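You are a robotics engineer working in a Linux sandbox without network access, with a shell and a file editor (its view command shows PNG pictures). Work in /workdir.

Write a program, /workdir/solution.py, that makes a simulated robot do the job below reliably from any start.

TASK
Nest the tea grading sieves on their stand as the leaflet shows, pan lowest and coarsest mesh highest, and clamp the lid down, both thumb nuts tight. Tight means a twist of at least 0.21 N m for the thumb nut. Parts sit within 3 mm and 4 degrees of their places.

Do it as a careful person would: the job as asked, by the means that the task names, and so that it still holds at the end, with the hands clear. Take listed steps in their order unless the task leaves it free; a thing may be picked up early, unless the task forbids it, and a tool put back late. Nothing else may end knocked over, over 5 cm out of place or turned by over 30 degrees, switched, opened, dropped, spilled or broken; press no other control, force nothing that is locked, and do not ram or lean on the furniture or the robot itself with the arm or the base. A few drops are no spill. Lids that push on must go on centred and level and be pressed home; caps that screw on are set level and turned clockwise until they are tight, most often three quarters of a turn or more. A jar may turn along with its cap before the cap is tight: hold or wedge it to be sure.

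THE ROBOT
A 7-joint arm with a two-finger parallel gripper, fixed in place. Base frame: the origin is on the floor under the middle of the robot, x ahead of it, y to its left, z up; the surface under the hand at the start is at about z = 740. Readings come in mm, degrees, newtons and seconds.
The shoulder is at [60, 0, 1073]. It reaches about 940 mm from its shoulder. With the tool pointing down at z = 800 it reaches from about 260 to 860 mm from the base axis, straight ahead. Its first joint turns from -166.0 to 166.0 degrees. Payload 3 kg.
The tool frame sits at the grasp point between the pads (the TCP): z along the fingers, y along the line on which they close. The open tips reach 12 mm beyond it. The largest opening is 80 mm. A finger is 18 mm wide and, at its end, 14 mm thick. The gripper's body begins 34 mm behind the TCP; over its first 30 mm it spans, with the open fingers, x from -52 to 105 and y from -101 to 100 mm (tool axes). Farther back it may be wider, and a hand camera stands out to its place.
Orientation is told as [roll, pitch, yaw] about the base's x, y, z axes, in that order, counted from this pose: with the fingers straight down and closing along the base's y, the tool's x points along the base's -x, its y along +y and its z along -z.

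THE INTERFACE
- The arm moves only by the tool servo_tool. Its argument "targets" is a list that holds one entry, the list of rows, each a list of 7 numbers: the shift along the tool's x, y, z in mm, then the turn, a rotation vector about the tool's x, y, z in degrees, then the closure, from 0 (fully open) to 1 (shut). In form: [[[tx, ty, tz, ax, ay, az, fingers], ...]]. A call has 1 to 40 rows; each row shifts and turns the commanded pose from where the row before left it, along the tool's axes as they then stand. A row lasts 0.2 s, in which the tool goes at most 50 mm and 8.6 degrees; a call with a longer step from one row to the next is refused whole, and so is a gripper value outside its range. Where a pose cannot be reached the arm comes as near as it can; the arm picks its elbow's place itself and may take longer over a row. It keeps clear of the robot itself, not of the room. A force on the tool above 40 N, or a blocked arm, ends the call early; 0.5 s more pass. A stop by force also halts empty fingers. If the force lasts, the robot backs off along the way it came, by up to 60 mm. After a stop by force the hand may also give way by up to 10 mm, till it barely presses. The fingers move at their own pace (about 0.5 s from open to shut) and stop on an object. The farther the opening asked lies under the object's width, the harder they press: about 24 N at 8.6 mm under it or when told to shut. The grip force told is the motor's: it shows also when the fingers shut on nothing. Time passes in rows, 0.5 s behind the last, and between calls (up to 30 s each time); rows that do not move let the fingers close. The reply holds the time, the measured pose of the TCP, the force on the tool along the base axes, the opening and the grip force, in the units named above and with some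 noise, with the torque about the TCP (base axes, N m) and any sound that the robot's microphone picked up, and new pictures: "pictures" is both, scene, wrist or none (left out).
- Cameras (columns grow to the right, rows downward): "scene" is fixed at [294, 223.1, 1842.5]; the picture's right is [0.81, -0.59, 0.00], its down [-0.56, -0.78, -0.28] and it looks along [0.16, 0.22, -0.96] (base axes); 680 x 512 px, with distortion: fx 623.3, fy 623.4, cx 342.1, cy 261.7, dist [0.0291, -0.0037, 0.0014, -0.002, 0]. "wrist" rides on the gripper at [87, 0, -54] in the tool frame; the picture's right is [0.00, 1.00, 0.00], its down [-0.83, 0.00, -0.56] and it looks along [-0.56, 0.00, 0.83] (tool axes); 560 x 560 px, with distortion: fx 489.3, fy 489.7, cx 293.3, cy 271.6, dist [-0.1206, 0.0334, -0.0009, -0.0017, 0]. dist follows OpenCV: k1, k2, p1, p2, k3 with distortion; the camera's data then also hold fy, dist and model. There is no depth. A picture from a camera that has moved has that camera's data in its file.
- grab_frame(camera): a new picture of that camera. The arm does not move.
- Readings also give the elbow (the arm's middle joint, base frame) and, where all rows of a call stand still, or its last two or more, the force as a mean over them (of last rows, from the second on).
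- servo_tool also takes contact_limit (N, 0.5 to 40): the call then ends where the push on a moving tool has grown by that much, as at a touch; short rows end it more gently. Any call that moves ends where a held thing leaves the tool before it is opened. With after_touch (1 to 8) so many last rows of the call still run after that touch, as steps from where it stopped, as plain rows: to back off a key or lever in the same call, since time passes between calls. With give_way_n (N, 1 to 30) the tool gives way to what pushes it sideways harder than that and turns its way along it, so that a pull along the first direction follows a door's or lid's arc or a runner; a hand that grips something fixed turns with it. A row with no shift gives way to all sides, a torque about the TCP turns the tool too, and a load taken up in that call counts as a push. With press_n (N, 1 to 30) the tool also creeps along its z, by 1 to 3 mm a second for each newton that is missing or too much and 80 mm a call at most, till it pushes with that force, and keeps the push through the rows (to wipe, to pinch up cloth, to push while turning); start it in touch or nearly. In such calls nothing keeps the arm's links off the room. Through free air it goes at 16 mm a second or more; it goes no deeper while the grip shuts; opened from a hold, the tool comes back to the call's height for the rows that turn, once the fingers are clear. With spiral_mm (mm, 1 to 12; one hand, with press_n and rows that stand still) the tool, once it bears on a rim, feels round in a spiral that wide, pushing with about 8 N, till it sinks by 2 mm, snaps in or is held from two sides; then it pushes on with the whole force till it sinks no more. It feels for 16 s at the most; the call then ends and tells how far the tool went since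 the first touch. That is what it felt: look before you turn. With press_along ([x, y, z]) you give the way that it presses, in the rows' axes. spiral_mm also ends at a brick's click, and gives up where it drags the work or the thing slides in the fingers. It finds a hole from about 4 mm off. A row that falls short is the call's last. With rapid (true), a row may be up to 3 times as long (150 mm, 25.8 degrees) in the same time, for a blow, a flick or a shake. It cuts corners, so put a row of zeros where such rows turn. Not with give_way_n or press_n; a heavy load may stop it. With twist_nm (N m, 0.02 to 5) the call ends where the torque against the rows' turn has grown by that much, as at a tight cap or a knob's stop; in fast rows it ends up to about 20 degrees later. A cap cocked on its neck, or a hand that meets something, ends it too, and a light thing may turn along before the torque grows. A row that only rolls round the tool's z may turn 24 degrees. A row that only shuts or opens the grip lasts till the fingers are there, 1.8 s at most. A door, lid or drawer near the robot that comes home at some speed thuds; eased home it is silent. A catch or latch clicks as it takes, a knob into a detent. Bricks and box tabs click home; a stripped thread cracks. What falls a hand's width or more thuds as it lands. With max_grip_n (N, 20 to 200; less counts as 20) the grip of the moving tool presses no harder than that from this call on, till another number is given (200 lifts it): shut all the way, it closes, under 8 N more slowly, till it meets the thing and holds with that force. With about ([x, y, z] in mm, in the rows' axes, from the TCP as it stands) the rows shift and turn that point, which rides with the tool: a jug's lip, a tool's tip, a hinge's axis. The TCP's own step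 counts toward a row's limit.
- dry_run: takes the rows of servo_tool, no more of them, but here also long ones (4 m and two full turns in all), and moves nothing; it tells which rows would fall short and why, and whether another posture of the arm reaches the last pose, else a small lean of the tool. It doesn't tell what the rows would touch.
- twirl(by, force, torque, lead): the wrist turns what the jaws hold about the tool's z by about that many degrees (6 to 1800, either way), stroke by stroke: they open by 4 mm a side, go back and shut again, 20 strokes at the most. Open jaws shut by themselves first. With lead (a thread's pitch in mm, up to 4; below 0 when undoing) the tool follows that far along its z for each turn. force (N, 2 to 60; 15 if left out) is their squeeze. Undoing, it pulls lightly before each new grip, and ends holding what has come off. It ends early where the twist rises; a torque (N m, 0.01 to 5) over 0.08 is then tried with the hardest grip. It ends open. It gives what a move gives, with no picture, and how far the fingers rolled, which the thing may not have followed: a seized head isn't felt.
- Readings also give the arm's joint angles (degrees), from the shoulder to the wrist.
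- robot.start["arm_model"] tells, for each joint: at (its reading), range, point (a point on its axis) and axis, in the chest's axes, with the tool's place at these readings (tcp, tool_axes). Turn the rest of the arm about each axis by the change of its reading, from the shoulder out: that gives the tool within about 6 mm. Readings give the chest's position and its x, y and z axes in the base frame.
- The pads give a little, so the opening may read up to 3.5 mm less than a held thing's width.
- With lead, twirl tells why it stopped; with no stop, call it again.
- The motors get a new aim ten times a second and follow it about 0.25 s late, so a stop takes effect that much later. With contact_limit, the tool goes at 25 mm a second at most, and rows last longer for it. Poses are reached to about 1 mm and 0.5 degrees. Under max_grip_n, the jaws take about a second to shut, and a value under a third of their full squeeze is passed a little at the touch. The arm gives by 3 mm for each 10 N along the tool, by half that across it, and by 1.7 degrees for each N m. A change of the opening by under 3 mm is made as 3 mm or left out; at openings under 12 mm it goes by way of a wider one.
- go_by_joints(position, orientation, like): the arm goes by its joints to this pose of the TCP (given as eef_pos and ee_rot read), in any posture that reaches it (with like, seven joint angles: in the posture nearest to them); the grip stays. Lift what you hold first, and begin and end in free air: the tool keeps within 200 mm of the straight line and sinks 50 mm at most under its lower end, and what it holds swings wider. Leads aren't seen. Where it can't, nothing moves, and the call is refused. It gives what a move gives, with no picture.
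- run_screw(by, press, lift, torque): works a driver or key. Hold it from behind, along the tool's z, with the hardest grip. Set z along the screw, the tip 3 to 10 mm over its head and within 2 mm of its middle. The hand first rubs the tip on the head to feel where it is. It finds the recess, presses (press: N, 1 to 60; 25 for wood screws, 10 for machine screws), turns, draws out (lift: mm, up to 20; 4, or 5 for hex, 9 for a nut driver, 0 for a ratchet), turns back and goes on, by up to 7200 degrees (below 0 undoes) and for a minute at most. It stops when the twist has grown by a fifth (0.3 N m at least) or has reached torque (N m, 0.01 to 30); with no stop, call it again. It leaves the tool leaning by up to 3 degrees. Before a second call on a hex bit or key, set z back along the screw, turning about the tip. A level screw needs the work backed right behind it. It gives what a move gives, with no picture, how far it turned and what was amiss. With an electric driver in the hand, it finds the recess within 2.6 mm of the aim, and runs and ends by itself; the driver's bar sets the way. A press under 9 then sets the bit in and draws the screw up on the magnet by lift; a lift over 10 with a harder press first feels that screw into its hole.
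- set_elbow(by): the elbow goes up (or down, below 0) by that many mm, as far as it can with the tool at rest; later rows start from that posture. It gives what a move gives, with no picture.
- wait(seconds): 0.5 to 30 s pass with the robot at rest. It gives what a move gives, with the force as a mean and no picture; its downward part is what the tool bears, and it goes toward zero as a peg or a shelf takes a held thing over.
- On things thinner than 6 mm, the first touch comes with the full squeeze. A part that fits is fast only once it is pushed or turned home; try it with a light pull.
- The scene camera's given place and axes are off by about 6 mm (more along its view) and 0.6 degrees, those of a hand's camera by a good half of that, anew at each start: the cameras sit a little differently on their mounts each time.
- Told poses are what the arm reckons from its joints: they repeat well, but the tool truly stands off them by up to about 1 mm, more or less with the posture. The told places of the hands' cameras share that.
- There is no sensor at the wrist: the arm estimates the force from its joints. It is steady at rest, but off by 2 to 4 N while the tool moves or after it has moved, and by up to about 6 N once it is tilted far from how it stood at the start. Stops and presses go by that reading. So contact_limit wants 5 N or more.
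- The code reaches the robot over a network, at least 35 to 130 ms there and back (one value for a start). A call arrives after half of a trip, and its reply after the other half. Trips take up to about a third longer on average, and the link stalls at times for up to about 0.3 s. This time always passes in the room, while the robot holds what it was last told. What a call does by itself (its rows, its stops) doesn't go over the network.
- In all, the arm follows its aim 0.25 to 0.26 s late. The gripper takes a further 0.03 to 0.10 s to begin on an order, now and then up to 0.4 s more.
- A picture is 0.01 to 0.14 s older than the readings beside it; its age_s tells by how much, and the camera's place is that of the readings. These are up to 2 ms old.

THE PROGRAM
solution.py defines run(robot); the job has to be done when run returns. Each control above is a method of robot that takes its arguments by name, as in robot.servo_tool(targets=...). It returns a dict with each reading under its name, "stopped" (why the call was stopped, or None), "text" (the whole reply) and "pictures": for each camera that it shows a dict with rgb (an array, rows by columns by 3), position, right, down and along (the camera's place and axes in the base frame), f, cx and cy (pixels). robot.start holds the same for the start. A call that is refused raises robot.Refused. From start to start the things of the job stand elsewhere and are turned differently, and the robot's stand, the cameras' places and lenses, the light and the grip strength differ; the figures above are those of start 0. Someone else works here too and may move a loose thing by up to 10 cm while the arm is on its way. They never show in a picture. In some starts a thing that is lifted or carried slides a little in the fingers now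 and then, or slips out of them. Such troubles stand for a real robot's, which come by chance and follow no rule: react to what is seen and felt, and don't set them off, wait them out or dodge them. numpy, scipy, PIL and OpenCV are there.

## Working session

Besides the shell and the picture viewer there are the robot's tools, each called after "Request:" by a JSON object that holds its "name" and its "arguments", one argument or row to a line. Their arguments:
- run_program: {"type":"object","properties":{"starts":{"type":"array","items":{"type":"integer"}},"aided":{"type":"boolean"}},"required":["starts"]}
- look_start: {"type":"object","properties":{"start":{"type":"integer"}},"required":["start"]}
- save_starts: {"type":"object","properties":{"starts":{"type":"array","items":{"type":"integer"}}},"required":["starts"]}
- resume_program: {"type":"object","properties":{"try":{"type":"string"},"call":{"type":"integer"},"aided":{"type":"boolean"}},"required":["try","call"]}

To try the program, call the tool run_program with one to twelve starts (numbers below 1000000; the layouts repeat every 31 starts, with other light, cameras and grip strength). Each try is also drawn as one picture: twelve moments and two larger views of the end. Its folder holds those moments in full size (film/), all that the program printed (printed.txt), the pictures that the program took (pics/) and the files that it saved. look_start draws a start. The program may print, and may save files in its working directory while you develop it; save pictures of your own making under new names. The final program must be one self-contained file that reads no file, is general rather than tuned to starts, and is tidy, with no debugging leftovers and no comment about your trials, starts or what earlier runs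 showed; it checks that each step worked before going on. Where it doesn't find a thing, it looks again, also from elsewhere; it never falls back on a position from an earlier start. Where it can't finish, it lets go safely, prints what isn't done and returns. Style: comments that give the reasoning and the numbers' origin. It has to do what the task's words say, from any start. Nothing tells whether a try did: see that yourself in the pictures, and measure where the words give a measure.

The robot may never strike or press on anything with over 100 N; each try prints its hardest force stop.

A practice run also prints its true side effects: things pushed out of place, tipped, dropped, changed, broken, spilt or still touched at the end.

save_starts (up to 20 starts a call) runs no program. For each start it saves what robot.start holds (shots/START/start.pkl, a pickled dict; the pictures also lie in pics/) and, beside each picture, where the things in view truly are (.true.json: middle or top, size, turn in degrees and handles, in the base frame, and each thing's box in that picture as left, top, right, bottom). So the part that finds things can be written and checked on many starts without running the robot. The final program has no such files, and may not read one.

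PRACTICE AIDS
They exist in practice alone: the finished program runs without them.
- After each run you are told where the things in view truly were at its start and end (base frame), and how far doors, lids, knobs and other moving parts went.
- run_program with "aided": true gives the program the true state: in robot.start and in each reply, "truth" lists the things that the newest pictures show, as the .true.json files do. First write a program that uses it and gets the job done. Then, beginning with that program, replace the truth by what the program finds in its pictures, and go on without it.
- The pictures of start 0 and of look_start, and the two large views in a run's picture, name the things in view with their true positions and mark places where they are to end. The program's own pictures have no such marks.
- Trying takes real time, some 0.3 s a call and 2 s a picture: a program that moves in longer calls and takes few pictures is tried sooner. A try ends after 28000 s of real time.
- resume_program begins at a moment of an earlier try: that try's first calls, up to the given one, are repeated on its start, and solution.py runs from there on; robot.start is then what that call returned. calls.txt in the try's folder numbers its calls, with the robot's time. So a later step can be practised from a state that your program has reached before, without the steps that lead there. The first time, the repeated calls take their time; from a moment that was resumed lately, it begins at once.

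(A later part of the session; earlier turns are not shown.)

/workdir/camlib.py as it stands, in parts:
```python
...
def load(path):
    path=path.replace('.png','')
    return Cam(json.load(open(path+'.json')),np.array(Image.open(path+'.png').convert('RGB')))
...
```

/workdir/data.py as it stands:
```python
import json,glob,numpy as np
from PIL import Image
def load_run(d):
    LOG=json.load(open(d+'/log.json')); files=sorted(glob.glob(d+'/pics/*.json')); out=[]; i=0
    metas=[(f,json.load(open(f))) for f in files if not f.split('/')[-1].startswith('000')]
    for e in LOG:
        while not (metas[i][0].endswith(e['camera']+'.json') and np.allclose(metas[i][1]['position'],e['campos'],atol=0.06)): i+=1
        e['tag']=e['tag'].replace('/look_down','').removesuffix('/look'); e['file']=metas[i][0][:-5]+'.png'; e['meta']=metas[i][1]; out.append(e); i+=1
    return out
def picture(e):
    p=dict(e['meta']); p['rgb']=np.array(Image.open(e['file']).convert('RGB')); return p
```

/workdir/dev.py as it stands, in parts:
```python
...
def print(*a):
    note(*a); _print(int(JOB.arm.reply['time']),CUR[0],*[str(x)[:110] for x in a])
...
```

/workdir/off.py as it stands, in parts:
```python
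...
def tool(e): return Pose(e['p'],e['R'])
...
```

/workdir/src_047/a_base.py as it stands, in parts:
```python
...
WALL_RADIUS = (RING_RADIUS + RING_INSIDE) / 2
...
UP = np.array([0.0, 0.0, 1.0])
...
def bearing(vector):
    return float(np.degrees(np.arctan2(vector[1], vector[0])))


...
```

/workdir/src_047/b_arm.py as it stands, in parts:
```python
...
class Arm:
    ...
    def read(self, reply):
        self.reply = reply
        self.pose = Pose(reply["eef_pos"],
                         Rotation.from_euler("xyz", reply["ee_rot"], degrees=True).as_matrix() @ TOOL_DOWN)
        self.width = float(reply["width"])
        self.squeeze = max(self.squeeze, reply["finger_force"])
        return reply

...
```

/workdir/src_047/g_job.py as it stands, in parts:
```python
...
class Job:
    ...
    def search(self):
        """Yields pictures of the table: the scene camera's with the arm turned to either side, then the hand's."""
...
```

```bash
cd /workdir && cat > t_bias4.py <<'E'
from off import *
import re
for d in ('runs/041_start135','runs/040_start132','runs/041_start146','runs/041_start147','runs/040_start141'):
    L=json.load(open(d+'/log.json')); txt=open(d+'/detail.txt').read().splitlines(); print(d,np.round(L[-1]['mount'],2))
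    for k,e in enumerate(L):
        T={t['name']:t for t in e['truth']}
        if 'in_hand' in e['tag'] and 'sieve' in e['part'] and e['part'] in T:
            i=[i for i,l in enumerate(txt) if f' pic {k} ' in l][0]; m=re.search(r'ERR \[(.*?)\]',txt[i+1])
            if not m: continue
            er=np.array(m[1].split(),float); t=tool(e); c=np.array(T[e['part']]['centre']); s=np.sign((c-t.p)@t.R[:,1]); y=t.R[:,1]*s
            print('  ',e['part'][:6],'insert' in e['tag'],'side %2d'%s,'az %4.0f'%bearing(y),'roll %4.0f'%e['q'][6],'tilt',T[e['part']]['tilt'],'tool off %5.1f'%((t.p+y*WALL_RADIUS-c)@y),'cam err along %5.1f across %5.1f z %5.1f'%(er@y,er@np.cross(UP,y),er[2]))
E
python t_bias4.py
```

```text
runs/041_start135 [-0.78 -0.96  6.01 -0.23  0.18  0.14]
   blue s False side  1 az    8 roll   89 tilt 1 tool off   0.4 cam err along   1.1 across   0.6 z   2.8
   blue s True side  1 az    2 roll   69 tilt 1 tool off  -0.2 cam err along   0.5 across   1.5 z   2.3
   green  False side -1 az  -58 roll  -99 tilt 0 tool off   0.8 cam err along   0.8 across   0.4 z   1.1
   green  False side -1 az  -56 roll  -91 tilt 1 tool off   0.4 cam err along   0.3 across   0.5 z   1.3
   green  True side -1 az  -11 roll  -87 tilt 0 tool off   0.3 cam err along   0.5 across  -0.6 z   1.2
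   yellow False side  1 az   12 roll   89 tilt 1 tool off   0.3 cam err along   1.3 across   0.7 z   0.4
   yellow False side -1 az  -20 roll  -86 tilt 14 tool off   0.4 cam err along   0.5 across  -0.2 z   0.9
   yellow True side -1 az   -9 roll  -98 tilt 0 tool off   0.1 cam err along   0.3 across  -0.5 z   1.3
   orange False side -1 az  -33 roll  -90 tilt 1 tool off   0.2 cam err along  -0.1 across  -0.1 z   0.9
   orange True side -1 az  -13 roll  -89 tilt 0 tool off   0.8 cam err along   1.2 across  -0.3 z   0.9
   red si False side -1 az    7 roll  -92 tilt 1 tool off   0.2 cam err along   0.5 across  -0.7 z   0.6
   red si True side -1 az  -13 roll  -93 tilt 0 tool off   0.0 cam err along   0.3 across  -0.1 z   1.2
runs/040_start132 [-1.53 -5.69  2.65 -0.37  0.17 -0.16]
   blue s False side -1 az   66 roll  -99 tilt 1 tool off  -0.1 cam err along  -0.5 across   0.6 z   0.4
   blue s True side -1 az   51 roll -102 tilt 0 tool off   0.3 cam err along  -0.7 across  -0.3 z   0.9
   green  False side -1 az   25 roll  -91 tilt 1 tool off   0.6 cam err along  -0.5 across  -0.4 z   1.1
   green  True side -1 az   39 roll  -85 tilt 0 tool off   0.1 cam err along  -1.2 across   0.6 z   0.6
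   yellow False side -1 az   71 roll  -90 tilt 1 tool off   0.3 cam err along  -0.2 across   0.0 z   1.2
   yellow True side -1 az   41 roll  -93 tilt 1 tool off   0.1 cam err along  -0.6 across  -0.0 z  -0.0
   orange False side -1 az   29 roll  -89 tilt 21 tool off   0.9 cam err along  -0.2 across   0.2 z   1.1
   orange True side -1 az   39 roll  -86 tilt 0 tool off  -0.2 cam err along  -0.8 across  -0.2 z   0.7
   red si False side  1 az   59 roll   90 tilt 1 tool off   0.6 cam err along  -0.0 across   1.4 z   0.8
   red si True side  1 az   44 roll   86 tilt 1 tool off   0.0 cam err along  -1.2 across   1.5 z   2.2
runs/041_start146 [ 1.25  3.32 -2.02  0.04 -0.01  0.33]
   blue s False side -1 az   61 roll  -89 tilt 1 tool off   0.2 cam err along   0.4 across  -1.1 z  -0.1
   blue s True side -1 az   45 roll  -93 tilt 1 tool off  -0.0 cam err along   0.2 across  -1.1 z   0.4
   green  False side -1 az   25 roll  -89 tilt 1 tool off  -0.2 cam err along   0.3 across  -0.7 z   0.0
   green  True side -1 az   45 roll  -87 tilt 1 tool off   0.4 cam err along   0.8 across  -1.1 z   0.8
   yellow False side -1 az   72 roll  -89 tilt 1 tool off   0.5 cam err along   0.3 across  -0.6 z   0.9
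   yellow True side -1 az   42 roll  -91 tilt 0 tool off  -0.2 cam err along   0.5 across  -1.1 z   0.6
   orange False side  1 az   37 roll   79 tilt 1 tool off   0.2 cam err along  -0.1 across  -0.8 z   0.6
   orange True side  1 az   52 roll   84 tilt 0 tool off  -0.2 cam err along  -1.0 across  -0.4 z   1.0
   red si False side -1 az   61 roll  -89 tilt 1 tool off  -0.1 cam err along  -0.0 across  -0.8 z   1.3
   red si False side  1 az   89 roll   46 tilt 12 tool off  -0.2 cam err along  -1.1 across   0.3 z   1.2
   red si True side  1 az   78 roll   54 tilt 1 tool off   0.3 cam err along  -0.7 across  -1.1 z   0.7
runs/041_start147 [ 3.11  0.52 -0.21  0.04  0.36 -0.35]
   blue s False side -1 az   20 roll  -89 tilt 1 tool off  -0.6 cam err along  -1.5 across  -1.7 z   0.2
   blue s True side -1 az    1 roll  -89 tilt 0 tool off   0.1 cam err along  -0.7 across  -1.6 z   0.7
   green  False side -1 az  -22 roll  -90 tilt 0 tool off   0.4 cam err along   0.0 across  -2.0 z   0.1
   green  True side -1 az   -0 roll  -83 tilt 0 tool off  -0.2 cam err along  -1.1 across  -2.0 z   0.1
   yellow False side -1 az   29 roll  -89 tilt 5 tool off  -0.3 cam err along  -1.0 across  -1.1 z   0.5
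   yellow False side -1 az   27 roll  -89 tilt 1 tool off  -0.0 cam err along  -0.8 across  -1.7 z   0.2
   yellow True side -1 az    3 roll  -93 tilt 0 tool off   0.2 cam err along  -0.8 across  -1.2 z   0.2
   orange False side -1 az  -12 roll  -90 tilt 0 tool off   0.4 cam err along  -0.1 across  -2.3 z   0.8
   orange True side -1 az    4 roll  -88 tilt 1 tool off  -0.0 cam err along  -0.8 across  -1.2 z   0.9
   red si False side -1 az   26 roll  -89 tilt 1 tool off   0.6 cam err along  -0.5 across  -1.4 z   0.3
   red si True side -1 az    2 roll  -92 tilt 0 tool off   0.5 cam err along  -0.3 across  -1.3 z   0.8
runs/040_start141 [ 5.55  2.07 -1.88  0.11  0.01  0.4 ]
   blue s False side  1 az   61 roll   91 tilt 0 tool off   0.2 cam err along   0.4 across  -0.3 z   0.5
   blue s True side  1 az   46 roll   86 tilt 0 tool off   0.9 cam err along   1.2 across   0.3 z   0.8
   green  False side -1 az   23 roll  -89 tilt 1 tool off   0.2 cam err along   0.6 across  -1.0 z   0.1
   green  True side -1 az   43 roll  -85 tilt 0 tool off   0.1 cam err along   0.6 across  -1.5 z   0.4
   yellow False side -1 az   73 roll  -90 tilt 1 tool off   0.1 cam err along   0.1 across  -1.5 z   0.7
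   yellow False side -1 az   91 roll  -87 tilt 1 tool off   0.1 cam err along   0.2 across  -1.6 z   0.4
   yellow True side -1 az   46 roll  -98 tilt 0 tool off   0.7 cam err along   0.7 across  -1.3 z   0.7
   orange False side  1 az   98 roll   17 tilt 1 tool off   0.1 cam err along  -0.1 across  -0.1 z   1.1
   orange True side  1 az   73 roll   58 tilt 0 tool off   0.0 cam err along   0.3 across   0.3 z   1.2
   red si False side -1 az   73 roll  -89 tilt 1 tool off  -0.2 cam err along  -0.1 across  -1.4 z   1.0
   red si True side -1 az   43 roll  -92 tilt 0 tool off  -0.3 cam err along   0.0 across  -0.6 z   0.8
```

```bash
cd /workdir && ls && wc -l solution.py src/*.py && diff -rq src src_047; python - <<'E'
import ast
ast.parse(open('solution.py').read()); print('ok')
E
```

```text
TODO.txt
__pycache__
b1.txt
b2.txt
bias.pkl
build.py
bundle.py
cal.pkl
cal1.0.pkl
cal2.2.pkl
camlib.py
data.py
dbg.py
dbg1.py
dbg2.py
dbg3.py
dbg4.py
dev.py
dev_stub.py
drop.py
e1.py
e2.py
e3.py
e4.py
e5.py
e6.py
e7.py
e8.py
e_fit_tags.bak
ed.py
g_job_old.bak
lib0.py
lib1.py
lid.pkl
off.py
offplan.py
p1.py
p2.py
p3.py
p4.py
p5.py
p6.py
pics
r102.py
r121.py
r125.py
r204.py
r222.py
r92.py
rec_new.txt
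rec_old.txt
res.py
rmany.py
runs
sheet.py
sheet2.py
shots
solution.py
src
src_025
src_035
src_038
src_040
src_042
src_047
st035.json
st1.py
start0
summary.py
t_17.py
t_17b.py
t_234.py
t_234b.py
t_bar.py
t_bar2.py
t_bar3.py
t_bias.py
t_bias2.py
t_bias3.py
t_bias4.py
t_cal.py
t_clean.py
t_cmp.py
t_cmp2.py
t_col.py
t_det.py
t_drift.py
t_eyes.py
t_far.py
t_far2.py
t_flip.py
t_flip2.py
t_fp.py
t_hue.py
t_last.py
t_leaf.py
t_leaf2.py
t_lid.py
t_lid2.py
t_lie.py
t_lie2.py
t_moves.py
t_nut.py
t_obs.py
t_off.py
t_park.py
t_plate.py
t_plate2.py
t_plate3.py
t_post.py
t_prof.py
t_rec.py
t_rec2.py
t_rest.py
t_search.py
t_shift.py
t_show.py
t_slip.py
t_sp.py
t_st.py
t_st2.py
t_stand.py
t_w.py
t_wrist.py
tr.py
unused.py
v
  1859 solution.py
   148 src/a_base.py
   188 src/b_arm.py
   375 src/c_plan.py
   239 src/d_see.py
   199 src/e_fit.py
   298 src/f_eyes.py
   412 src/g_job.py
  3718 total
ok
```

```bash
cd /workdir && cat src/g_job.py
```

```text
# ----------------------------------------------------------------------------------------------
# The job
# ----------------------------------------------------------------------------------------------
# What the opening reads with each kind in the jaws. The pads give by up to 3.5 mm; a fallen bar or nut may be held
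# by its faces.
HELD_WIDTH = {"pan": (1.0, 7.0), "sieve": (1.0, 7.0), "lid": (37.0, 45.0), "bar": (7.0, 31.0), "nut": (7.0, 35.0)}
# How far each kind goes down over the rim or the studs below it. A nut slips on this far before its thread takes.
ENTRY = {"pan": SEAT_TOP - PLATE_HEIGHT, "sieve": SKIRT, "lid": SKIRT, "bar": STUD_TOP - POST_SHOULDER, "nut": 13.5}
HOVER = 16.0            # room under a carried part, which may slide down by half of that on the way
MIDDLE_ROLL = -45.0     # the middle of the last joint's range


class Job:
    def __init__(self, robot):
        self.robot = robot
        self.arm = Arm(robot)
        self.room = Room(self.arm.kin)
        self.eyes = Eyes(robot, self.arm, self.room)
        self.load = self.grip = None    # the part in the hand, and how it is held
        self.tried = []                 # the grips that have been tried since one last took hold
        self.nuts = {}                  # the nuts that are on their studs, by side

    # ---- getting about -----------------------------------------------------------------------
    def rise(self):
        if self.arm.aim.p[2] < HIGH - 3.0:
            self.arm.move(*self.room.column(self.arm.aim)[1:])

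    def travel(self, goal):
        self.rise()
        self.arm.jump(goal)

    def rolled(self, point, roll):
        """The upright tool at this point with the last joint at this angle."""
        return tool_down(point, self.arm.kin.azimuth(np.asarray(point, float)) - roll)

    def look_at(self, point, roll, z=HIGH):
        """Bring a point into the middle of the hand's picture; the camera looks past the tool's axis."""
        pose = self.rolled(point, roll)
        self.travel(self.room.above(pose.shifted(pose.R[:, 0] * 0.25 * (z - point[2])), z))
        return self.eyes.look()

    # ---- finding things ----------------------------------------------------------------------
    def search(self):
        """Yields pictures of the table: the scene camera's with the arm turned to either side, then the hand's."""
        kin, view = self.arm.kin, View(self.robot.start["pictures"]["scene"])
        along = view.pose.R[:, 2]
        middle = crossing(view.pose.p, view.pose.p + along, TABLE) if self.room.stand is None else self.room.stand.p
        work = WORK_AREA[np.linalg.norm(WORK_AREA - middle, axis=1) < 520.0]

        def beside(swing, distance, z):
            # The arm stays out of the room behind the robot, which no camera shows.
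            return at_height(kin.shoulder + distance * heading(np.clip(kin.azimuth(middle) + swing, -95, 95)), z)

        def hidden(pose):
            view.open[:] = 1
            view.hide(arm_spheres(kin, kin.inverse(pose)))
            away = abs(kin.azimuth(pose.p) - kin.azimuth(self.arm.pose.p))
            return np.isnan(view.read(view.open, view.project(work))).mean() + 1e-4 * away

        parkings = [min((self.rolled(beside(side * swing, 380.0, HIGH + 60.0), 0.0) for swing in (60, 80, 100)),
                        key=hidden) for side in (-1, 1)]
        for pose in sorted(parkings, key=hidden):
            self.travel(pose)
            yield self.eyes.look_down()
        # The hand's picture takes in about 400 mm of the table, so these overlap.
        for swing in (0, 25, -25, 50, -50, 75, -75):
            yield self.look_at(beside(swing, 760.0, TABLE), 0.0)
            yield self.look_at(beside(swing, 440.0, TABLE), 90.0 if swing > 0 else -90.0)

    def survey(self):
        """Find the stand, measure it from six sides, and note what lies about."""
        self.room.stand = next((pose for pose in map(self.eyes.spot_stand, self.search()) if pose), None)
        if self.room.stand is None:
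            raise Trouble("the stand was not found")
        views = []
        for roll, back in ((90, 110), (90, 0), (0, 0), (-90, 0), (-180, 0), (0, 130)):
            pose = self.rolled(self.room.stand.p, roll)
            self.travel(self.room.above(pose.shifted(pose.R[:, 0] * back), HIGH + 20.0))
            views.append(self.eyes.look())
        self.eyes.calibrate(views)
        self.eyes.take_stock(self.eyes.scene)
        for view in views:
            self.eyes.observe(view)

    def confirm(self, guess, name):
        """Look at a believed part from up to three sides. Returns the part of this name if it is there."""
        for roll in (90.0, -90.0, 0.0):
            # From 250 mm the whole bar is in the picture.
            view = self.look_at(guess.pose.p, roll, max(HIGH, guess.pose.p[2] + 250.0))
            if guess.raised and self.eyes.seek(guess, view):
                return guess
            for part in self.eyes.observe(view):
                if part.name == name and gap(part.pose.p, guess.pose.p) < 60.0:
                    return part
            if guess not in self.room.parts:
                return None
        self.room.parts.remove(guess)
        return None

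    def find(self, name):
        pictures = self.search()
        for _ in range(40):
            guess = self.eyes.guess(name)
            if guess is not None:
                part = self.confirm(guess, name)
                if part is not None:
                    return part
                continue
            view = next(pictures, None)
            if view is None:
                break
            self.eyes.take_stock(view)
        raise Trouble(f"the {name} was not found")

    # ---- handling ----------------------------------------------------------------------------
    def grips(self, part, to_fit):
        if part.kind == "bar":
            return self.room.bar_grips(part, to_fit)
        if part.kind == "lid":
            return self.room.round_grips(part, LID_HEIGHT - 2.0, LID_OPENING, MIDDLE_ROLL)
        if part.kind == "nut" and part.fallen:
            return self.room.righting_grips(part)
        if part.kind == "nut":
            return self.room.round_grips(part, NUT_HEIGHT - 1.0, NUT_OPENING, MIDDLE_ROLL)
        return self.room.ring_grips(part)

    def holds(self, part):
        self.arm.jaws(0.0)
        least, most = HELD_WIDTH[part.kind]
        return least < self.arm.width < most

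    def approach(self, part, to_fit):
        """Bring the open hand over the best grip. Returns it, or None if the part lies otherwise than it seemed."""
        arm, room, grips = self.arm, self.room, list(self.grips(part, to_fit))
        for grip in grips:
            # What has failed comes up again only when everything else has failed as often.
            grip.cost += 1000.0 * sum(map(grip.resembles, self.tried))
        # The boxes and balls are a few mm larger than what they stand for, so at a pinch they may overlap.
        grip = room.best(grips, room.cloud(part), needed=-4.0)
        if grip is None:
            raise Trouble(f"there is no room to grip the {part.name}")
        self.tried.append(grip)
        planned, way = part.pose, room.column(grip.pose)
        self.travel(way[-1])
        arm.jaws(grip.opening)
        # It may be moved while the hand is on its way, so it is looked at again from 140 and from 40 mm.
        for leg in (way[:2:-1], way[2:0:-1]):
            change = part.pose @ planned.inverse()
            arm.move(*[change @ pose for pose in leg], wary=grip.room < TIGHT)
            view = self.eyes.look()
            self.eyes.cover_posts(view)
            if part.shown(view) > 0.35 and not self.eyes.follow(part, view):
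                raise Trouble(f"the {part.name} has moved")
            if gap(part.pose.p, planned.p) > 7.0 or part.pose.angle_to(planned) > 20.0:
                return None
        grip.pose = part.pose @ planned.inverse() @ grip.pose
        return grip

    def pick(self, part, to_fit=True):
        """Take a part that has just been found, and lift it clear of its neighbours."""
        arm, room = self.arm, self.room
        grip = self.approach(part, to_fit) or self.approach(part, to_fit)
        if grip is None:
            raise Trouble(f"the {part.name} has moved")
        goal, tight = grip.pose, grip.room < TIGHT
        arm.move(goal.shifted(UP * 30.0), wary=tight)
        arm.settle(goal.shifted(UP * 24.0))
        if arm.feel(-UP * 24.0) and arm.pose.p[2] > goal.p[2] + 3.0:
            raise Trouble(f"the fingers met something beside the {part.name}")
        if not self.holds(part):
            arm.jaws(grip.opening)
            raise Trouble(f"the {part.name} is not in the jaws")
        grip.held = grip.held.shifted([0.0, 0.0, arm.pose.p[2] - goal.p[2]])
        if part.kind in ("pan", "sieve"):
            grip.opening = RING_OPENING    # it may have been drawn in with a wider one
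        self.load, self.grip, self.tried = part, grip, []
        arm.move(*room.column(goal)[1:4] if tight else [room.above(goal, goal.p[2] + 44.0)], speed=60.0, wary=tight)
        grip.held = self.eyes.in_hand(part, grip.held)

    def hover(self, foot, height, roll=None):
        """The best way to hold the load at this height over a foot, or None."""
        room, part, grip = self.room, self.load, self.grip
        roll = room.kin.roll(self.arm.aim) if roll is None else roll
        placings = room.placings(part, grip.held, foot.shifted(UP * height), roll, grip.opening)
        return room.best(placings, room.cloud(part))

    def bring(self, foot, height, roll=None):
        """Carry the load to this height over a foot. Returns the pose that it will have on that foot."""
        arm, room, part, grip = self.arm, self.room, self.load, self.grip
        hover = self.hover(foot, height, roll)
        if hover is None:
            raise Trouble(f"there is no room to put the {part.name} down")
        arm.move(*room.carry(arm.aim, hover.pose, part, grip.held, arm.width)[1:])
        return upright(foot.p, (hover.pose @ grip.held).yaw)

    def insert(self, foot, roll=None):
        """Let the load down onto its foot by touch. Where it stands on a rim or a stud, it feels its way in."""
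        arm, grip, drop = self.arm, self.grip, ENTRY[self.load.kind] + HOVER
        place = self.bring(foot, drop, roll)
        for _ in range(3):
            grip.held = self.eyes.in_hand(self.load, grip.held)
            goal = place @ grip.held.inverse()
            arm.settle(goal.shifted(UP * drop))
            arm.feel(-UP * (drop + 4.0), arm.PUSH if self.load.kind == "nut" else arm.TOUCH)
            if arm.pose.p[2] > goal.p[2] + 3.0:
                arm.ease_in()
            if arm.pose.p[2] < goal.p[2] + 3.0:
                return self.release()
            arm.move(arm.aim.at(goal.p[2] + drop), speed=40.0)
        raise Trouble(f"the {self.load.name} does not go home")

    def release(self):
        self.load.pose = self.arm.pose @ self.grip.held
        self.load = None
        self.arm.jaws(self.grip.opening)

    def let_down(self):
        """Lower the load until it stands on whatever is under it, and let go."""
        for _ in range(4):
            room = (self.arm.aim @ self.grip.held).p[2] - TABLE + 1.0
            if room < 1.0 or self.arm.feel(-UP * room):
                break
        self.release()

    def set_aside(self):
        """Put the load on a bare spot of the table, well away from the stand, and as upright as the hand allows.

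        The hand turns a fallen nut by up to 75 degrees. From upside down that tips it onto its rim, which
        takes 68; from there a second turn stands it on its foot.
        """
        part, grip = self.load, self.grip
        if part.kind == "nut" and part.fallen:
            # From here on `held` stands for the spot of the table under the turned nut, or under the hand where
            # that hangs lower. The hand's boxes are 3 mm larger than the hand.
            tool = Pose([0, 0, 0], TOOL_DOWN @ turn([0, 1, 0], np.clip(lean_for(grip.held), *LEANS)))
            lowest = min(Part(part.kind, tool @ grip.held).lowest, tool.apply(HAND_CORNERS)[:, 2].min() + 3.0)
            grip.held = tool.inverse() @ upright(UP * lowest)
        for foot in itertools.islice(self.eyes.bare_spots(part, self.arm.aim @ grip.held), 30):
            if self.hover(foot, HOVER + 8.0):
                self.bring(foot, HOVER + 8.0)
                on_edge = part.kind == "bar" and self.arm.width < 22.0
                self.let_down()
                if on_edge:
                    # It stays so from 70 degrees of roll on. A finger tips it over by its upper 8 mm.
                    self.arm.jaws(BAR_OPENING)
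                    self.arm.move(self.arm.aim.at(TABLE + BAR_WIDTH + 4.0))
                    self.arm.feel(self.arm.aim.R[:, 1] * 36.0)
                return
        raise Trouble(f"there is no bare spot for the {part.name}")

    def seated(self, part, foot):
        """Whether a part is within the task's 3 mm and 4 degrees of its foot."""
        return np.linalg.norm(part.pose.p - foot.p) < 3.0 and part.pose.tilt < 4.0 and not part.fallen

    # ---- the steps ---------------------------------------------------------------------------
    def clear_bar(self):
        """The bar may lie so near the stand that the hand could not get at it beside the finished stack."""
        bar = self.find("bar")
        if gap(bar.pose.p, self.room.stand.p) < 250.0:
            self.pick(bar, to_fit=False)
            self.set_aside()

    def assemble(self, name, foot, roll=None):
        """Put a part on its foot and see that it sits there. Returns the part."""
        part = self.find(name)
        if not self.seated(part, foot):
            self.pick(part)
            if self.grip.makeshift or part.kind == "nut" and abs(lean_for(self.grip.held)) > 6.0:
                raise Trouble(f"the {name} has to be laid down for a better grip")
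            self.insert(foot, roll)
            self.arm.move(self.arm.aim.shifted(UP * (70.0 if part.kind == "nut" else 130.0)))
            there = self.eyes.locate(part, self.eyes.look(), LOOSE, [(0, 0, 0), (0, 0, 6)])
            if not (there and self.seated(part, foot)):
                raise Trouble(f"the {name} is not seated")
        part.placed = True
        return part

    def stack(self, level):
        self.assemble(STACK[level], self.room.seat(level))

    def fit_bar(self):
        self.assemble("bar", self.room.stand.shifted(UP * POST_SHOULDER))

    def fit_nut(self, side):
        self.nuts[side] = self.assemble("nut", self.room.stud(side).shifted(-UP * ENTRY["nut"]), MIDDLE_ROLL)

    def tighten(self, side):
        """Run a nut down its stud until it stands on the bar and takes the full torque."""
        arm, nut = self.arm, self.nuts[side]
        home, first = TABLE + POST_SHOULDER + BAR_HEIGHT, nut.pose.p

        def around(lift=0.0):
            # The jaws drag the loose stand towards their middle, so that keeps halfway to where the nut first stood.
            # The tips stay 4 mm over the nut's foot, and so clear of the bar.
            z = max(nut.pose.p[2], home) + NUT_HEIGHT - 1.0 + lift
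            return self.rolled(at_height((first + nut.pose.p) / 2, z), MIDDLE_ROLL)

        def height():
            if not self.eyes.locate(nut, self.eyes.look(), ON_STUD, grid([0], [0], [0, -3])):
                raise Trouble("a nut is not on its stud")
            return nut.pose.p[2] - home

        self.travel(self.room.above(around(), HIGH))
        arm.jaws(NUT_OPENING)
        arm.move(around(30.0))
        if arm.feel(-UP * 30.0):
            raise Trouble("the fingers met something beside a nut")
        before, spare = height(), 0.0
        for _ in range(20):
            # Heights are good to 0.6 mm. The last of the way goes in single strokes, because fingers that slide
            # round a tight nut shake the stand.
            angle = float(np.clip(360.0 * (before - 0.6) / THREAD_PITCH, 100.0, 720.0))
            arm.settle(around())
            tight = arm.twirl(angle, NUT_OPENING)
            after = height()
            spare += angle * (before < 0.6)
            # 500 degrees are more than the thread had left: the nut has then stood the full grip's sliding torque.
            if after < 2.0 and (tight or spare >= 500.0):
                return
            if tight and after > before - 0.5:
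                # It binds above the bar, so it is eased back by half a turn.
                arm.twirl(-180.0, NUT_OPENING)
                after = height()
            before = after
        raise Trouble("a nut does not come tight")

    def shift_lid(self, lid, by):
        """Take the upper 9 mm of its knob, which juts out on both sides of the bar. Returns whether there is room."""
        arm, room = self.arm, self.room
        poses = [tool_down(lid.pose.p + UP * (LID_HEIGHT + 3.0), room.stand.yaw + 90.0 * side) for side in (-1, 1)]
        grip = room.best([Grip(pose, None, LID_OPENING, room.strain(pose)) for pose in poses], room.cloud(lid))
        if grip is None:
            return False
        self.travel(room.above(grip.pose, HIGH))
        arm.jaws(LID_OPENING)
        arm.settle(grip.pose.shifted(UP * 40.0))
        if arm.feel(-UP * 40.0):
            raise Trouble("the fingers met something beside the lid's knob")
        try:
            if self.holds(lid):
                arm.settle(grip.pose.shifted(by))
        finally:
            arm.jaws(LID_OPENING)    # rising with the knob would lift the whole stand
        return True

    def centre_lid(self):
        """The strokes rock the light stand, and the lid wanders in its play. Where it has gone far, it is put back."""
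        lid = next(part for part in self.room.parts if part.kind == "lid" and part.placed)
        for shifts_left in (2, 1, 0):
            back = self.eyes.lid_offset(lid, self.nuts.values(), self.look_at(lid.pose.p, 0.0))
            # The offset is measured to about 0.4 mm, so 1.8 keeps well inside the task's 3 mm.
            if np.linalg.norm(back) < 1.8 or not shifts_left or not self.shift_lid(lid, back):
                break
        if np.linalg.norm(back) >= 3.0:
            raise Trouble("the lid is off centre")

    # ---- troubles ----------------------------------------------------------------------------
    def empty_hand(self):
        """Set down what the hand still holds. What has slipped out is sought where it will have come down."""
        part = self.load
        if part is not None and self.holds(part):
            try:
                self.set_aside()
            except Trouble:
                if self.holds(part):
                    self.let_down()
        if self.load is not None:
            self.release()
            floor = self.room.floor(part.kind, part.pose.p + UP, part.pose.p)
            part.pose = upright(at_height(part.pose.p, floor), part.pose.yaw)

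    def persist(self, step, *arguments):
        """Do a step; after a trouble, clear the hand, check the stand and begin the step anew."""
        for attempt in range(15):
            try:
                if attempt and self.eyes.calibrated:
                    self.empty_hand()
                    self.eyes.follow_stand(self.look_at(self.room.stand.p + UP * 100.0, 0.0))
                return step(*arguments)
            except (Trouble, self.robot.Refused) as trouble:
                print(f"Trouble: {trouble}")
        return False

    def plan(self):
        """The leaflet's steps, each with its words."""
        sides = ((-1, "right"), (1, "left"))
        return ([("find the stand", self.survey), ("lay the bar ready", self.clear_bar)]
                + [(f"nest the {name}", self.stack, level) for level, name in enumerate(STACK)]
                + [("put the bar on", self.fit_bar)]
                + [(f"put the {word} nut on", self.fit_nut, side) for side, word in sides]
                + [(f"tighten the {word} nut", self.tighten, side) for side, word in sides]
                + [("check that the lid is centred", self.centre_lid)])

    def withdraw(self):
        try:
            self.empty_hand()
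            self.rise()
        except (Trouble, self.robot.Refused) as trouble:
            print(f"The hand could not withdraw: {trouble}")


def run(robot):
    job = Job(robot)
    left = job.plan()
    while left and job.persist(*left[0][1:]) is not False:
        left.pop(0)
    job.withdraw()
    if left:
        print("Not done: " + ", ".join(step[0] for step in left))
    else:
        print("The sieves are nested, the lid is clamped and both nuts are tight.")
```

```bash
cd /workdir && ls runs | tail -20; cat runs/047_start242/printed.txt | head -40; tail -60 runs/047_start242/calls.txt | cut -c1-220; cat rmany.py res.py
```

```text
042_start232
042_start233
042_start234
042_start235
043_start234
044_start144
045_start146
046_start136
047_start236
047_start237
047_start238
047_start239
047_start240
047_start241
047_start242
047_start243
047_start244
047_start245
047_start246
047_start247
Trouble: the yellow sieve has moved
The sieves are nested, the lid is clamped and both nuts are tight.
334 710.5 s twirl
335 711.5 s servo_tool
336 712.4 s servo_tool
337 712.5 s grab_frame
338 713.3 s servo_tool
339 764.8 s twirl
340 765.9 s servo_tool
341 766.9 s servo_tool
342 766.9 s grab_frame
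343 767.8 s servo_tool
344 798.2 s twirl
345 799.1 s servo_tool
346 802.5 s servo_tool
347 802.5 s grab_frame
348 803.4 s servo_tool
349 804.3 s servo_tool
350 812.0 s twirl
351 813.0 s servo_tool
352 816.0 s servo_tool
353 816.1 s grab_frame
354 816.9 s servo_tool
355 817.7 s servo_tool
356 818.4 s servo_tool
357 819.2 s servo_tool
358 826.9 s twirl
359 827.9 s servo_tool
360 830.8 s servo_tool
361 830.9 s grab_frame
362 831.7 s servo_tool
363 832.4 s servo_tool
364 833.2 s servo_tool
365 833.9 s servo_tool
366 848.6 s twirl
367 849.5 s servo_tool
368 852.1 s servo_tool
369 852.1 s grab_frame
370 854.2 s servo_tool
371 855.7 s go_by_joints
372 855.8 s grab_frame
373 858.7 s go_by_joints
374 859.9 s servo_tool
375 862.2 s servo_tool
376 865.6 s servo_tool
377 866.7 s servo_tool
378 867.5 s servo_tool
379 868.6 s servo_tool
380 870.8 s servo_tool
381 873.6 s go_by_joints
382 873.6 s grab_frame
383 876.6 s go_by_joints
384 877.5 s servo_tool
385 879.9 s servo_tool
386 883.2 s servo_tool
387 884.4 s servo_tool
388 885.1 s servo_tool
389 885.9 s servo_tool
390 887.0 s servo_tool
391 889.2 s servo_tool
392 892.0 s go_by_joints
393 892.0 s grab_frame
def run(robot):
    t=robot.start['time']
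    for d,pic,when,first in (('041_start144',77,491.5,'put the left nut on'),('041_start146',71,468.4,'put the right nut on'),('041_start148',68,426.9,'put the right nut on'),('041_start136',57,370.5,'put the bar on')):
        e=json.load(open(f'/workdir/runs/{d}/log.json'))[pic]
        if np.linalg.norm(np.array(e['p'])-robot.start['eef_pos'])<5:
            job,left=resume(robot,d,pic,int(d[-3:])%31,first)
            return go(job,[s for s in left if s[0].startswith('put')])
    st=pickle.load(open(f'/workdir/shots/{234%31}/start.pkl','rb'))
    class R:
        start=dict(robot.start,arm_model=st['arm_model'],pictures=st['pictures']); Refused=robot.Refused
        def __getattr__(s,n): return getattr(robot,n)
    job=Job(R()); E=job.eyes; room=job.room; job.arm.closure=1-job.arm.width/80
    E.mount=np.array([0.28,2.7,-8.92,-0.44,-0.24,0.02]); E.table=np.array([0.05,-0.21,5.06]); E.calibrated=True
    room.stand=upright([530.24,460.78,740],45.03); room.leaflet=upright([726.78,521.7,740],50.03)
    def add(n,pose,placed=True):
        q=Part(n.split()[-1],pose); q.name=n; q.placed=placed; room.parts.append(q); return q
    for l,n in enumerate(STACK): add(n,room.seat(l))
    add('bar',room.stand.shifted(UP*POST_SHOULDER)); add('rest',upright([427,332,740],30),False)
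    add('nut',upright([686,473,740]),False); add('nut',upright([583,104,740]),False)
    next(job.search())
    go(job,job.plan()[10:])

import pickle
def resume(robot,d,pic,layout,first):
    """Rebuild the job as it was at a logged picture, and go on from a step."""
    st=pickle.load(open(f'/workdir/shots/{layout}/start.pkl','rb')); L=json.load(open(f'/workdir/runs/{d}/log.json')); e=L[pic]
    class R:
        start=dict(robot.start,arm_model=st['arm_model'],pictures=st['pictures']); Refused=robot.Refused
        def __getattr__(s,n): return getattr(robot,n)
    job=Job(R()); E=job.eyes; job.arm.closure=1-job.arm.width/80 if robot.start['finger_force']<5 else 1.0
    E.mount=np.array(e['mount']); E.table=np.array(e['table']); E.calibrated=True; job.room.stand=upright(e['stand'][:3],e['stand'][3])
    for n,placed,p,Rm in e['parts']:
        q=Part(n.split()[-1],Pose(p,Rm)); q.name=n; q.placed=placed; job.room.parts.append(q)
        if n=='nut' and placed: job.nuts[int(np.sign(job.room.stand.local(q.pose.p)[1]))]=q
    import sys; sys.path.insert(0,'/workdir'); import data
    s=[x for x in data.load_run(f'/workdir/runs/{d}')[:pic] if x['camera']=='scene'][0]
    E.scene=v=View(data.picture(s)); v.hide(arm_spheres(job.arm.kin,s['q'])); v.classify(table_colour(v))
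    seen=E.spot_stand(v); E.scene_shift=job.room.stand.p-seen.p; v.pose=v.told.shifted(E.scene_shift); job.room.leaflet=detect_leaflet(v,job.room.stand)
    left=job.plan(); left=left[[s[0] for s in left].index(first):]
    return job,left
def go(job,left,n=99):
    left=left[:n]
    while left and job.persist(*left[0][1:]) is not False: left.pop(0)
    job.withdraw(); print('left',[s[0] for s in left])
```

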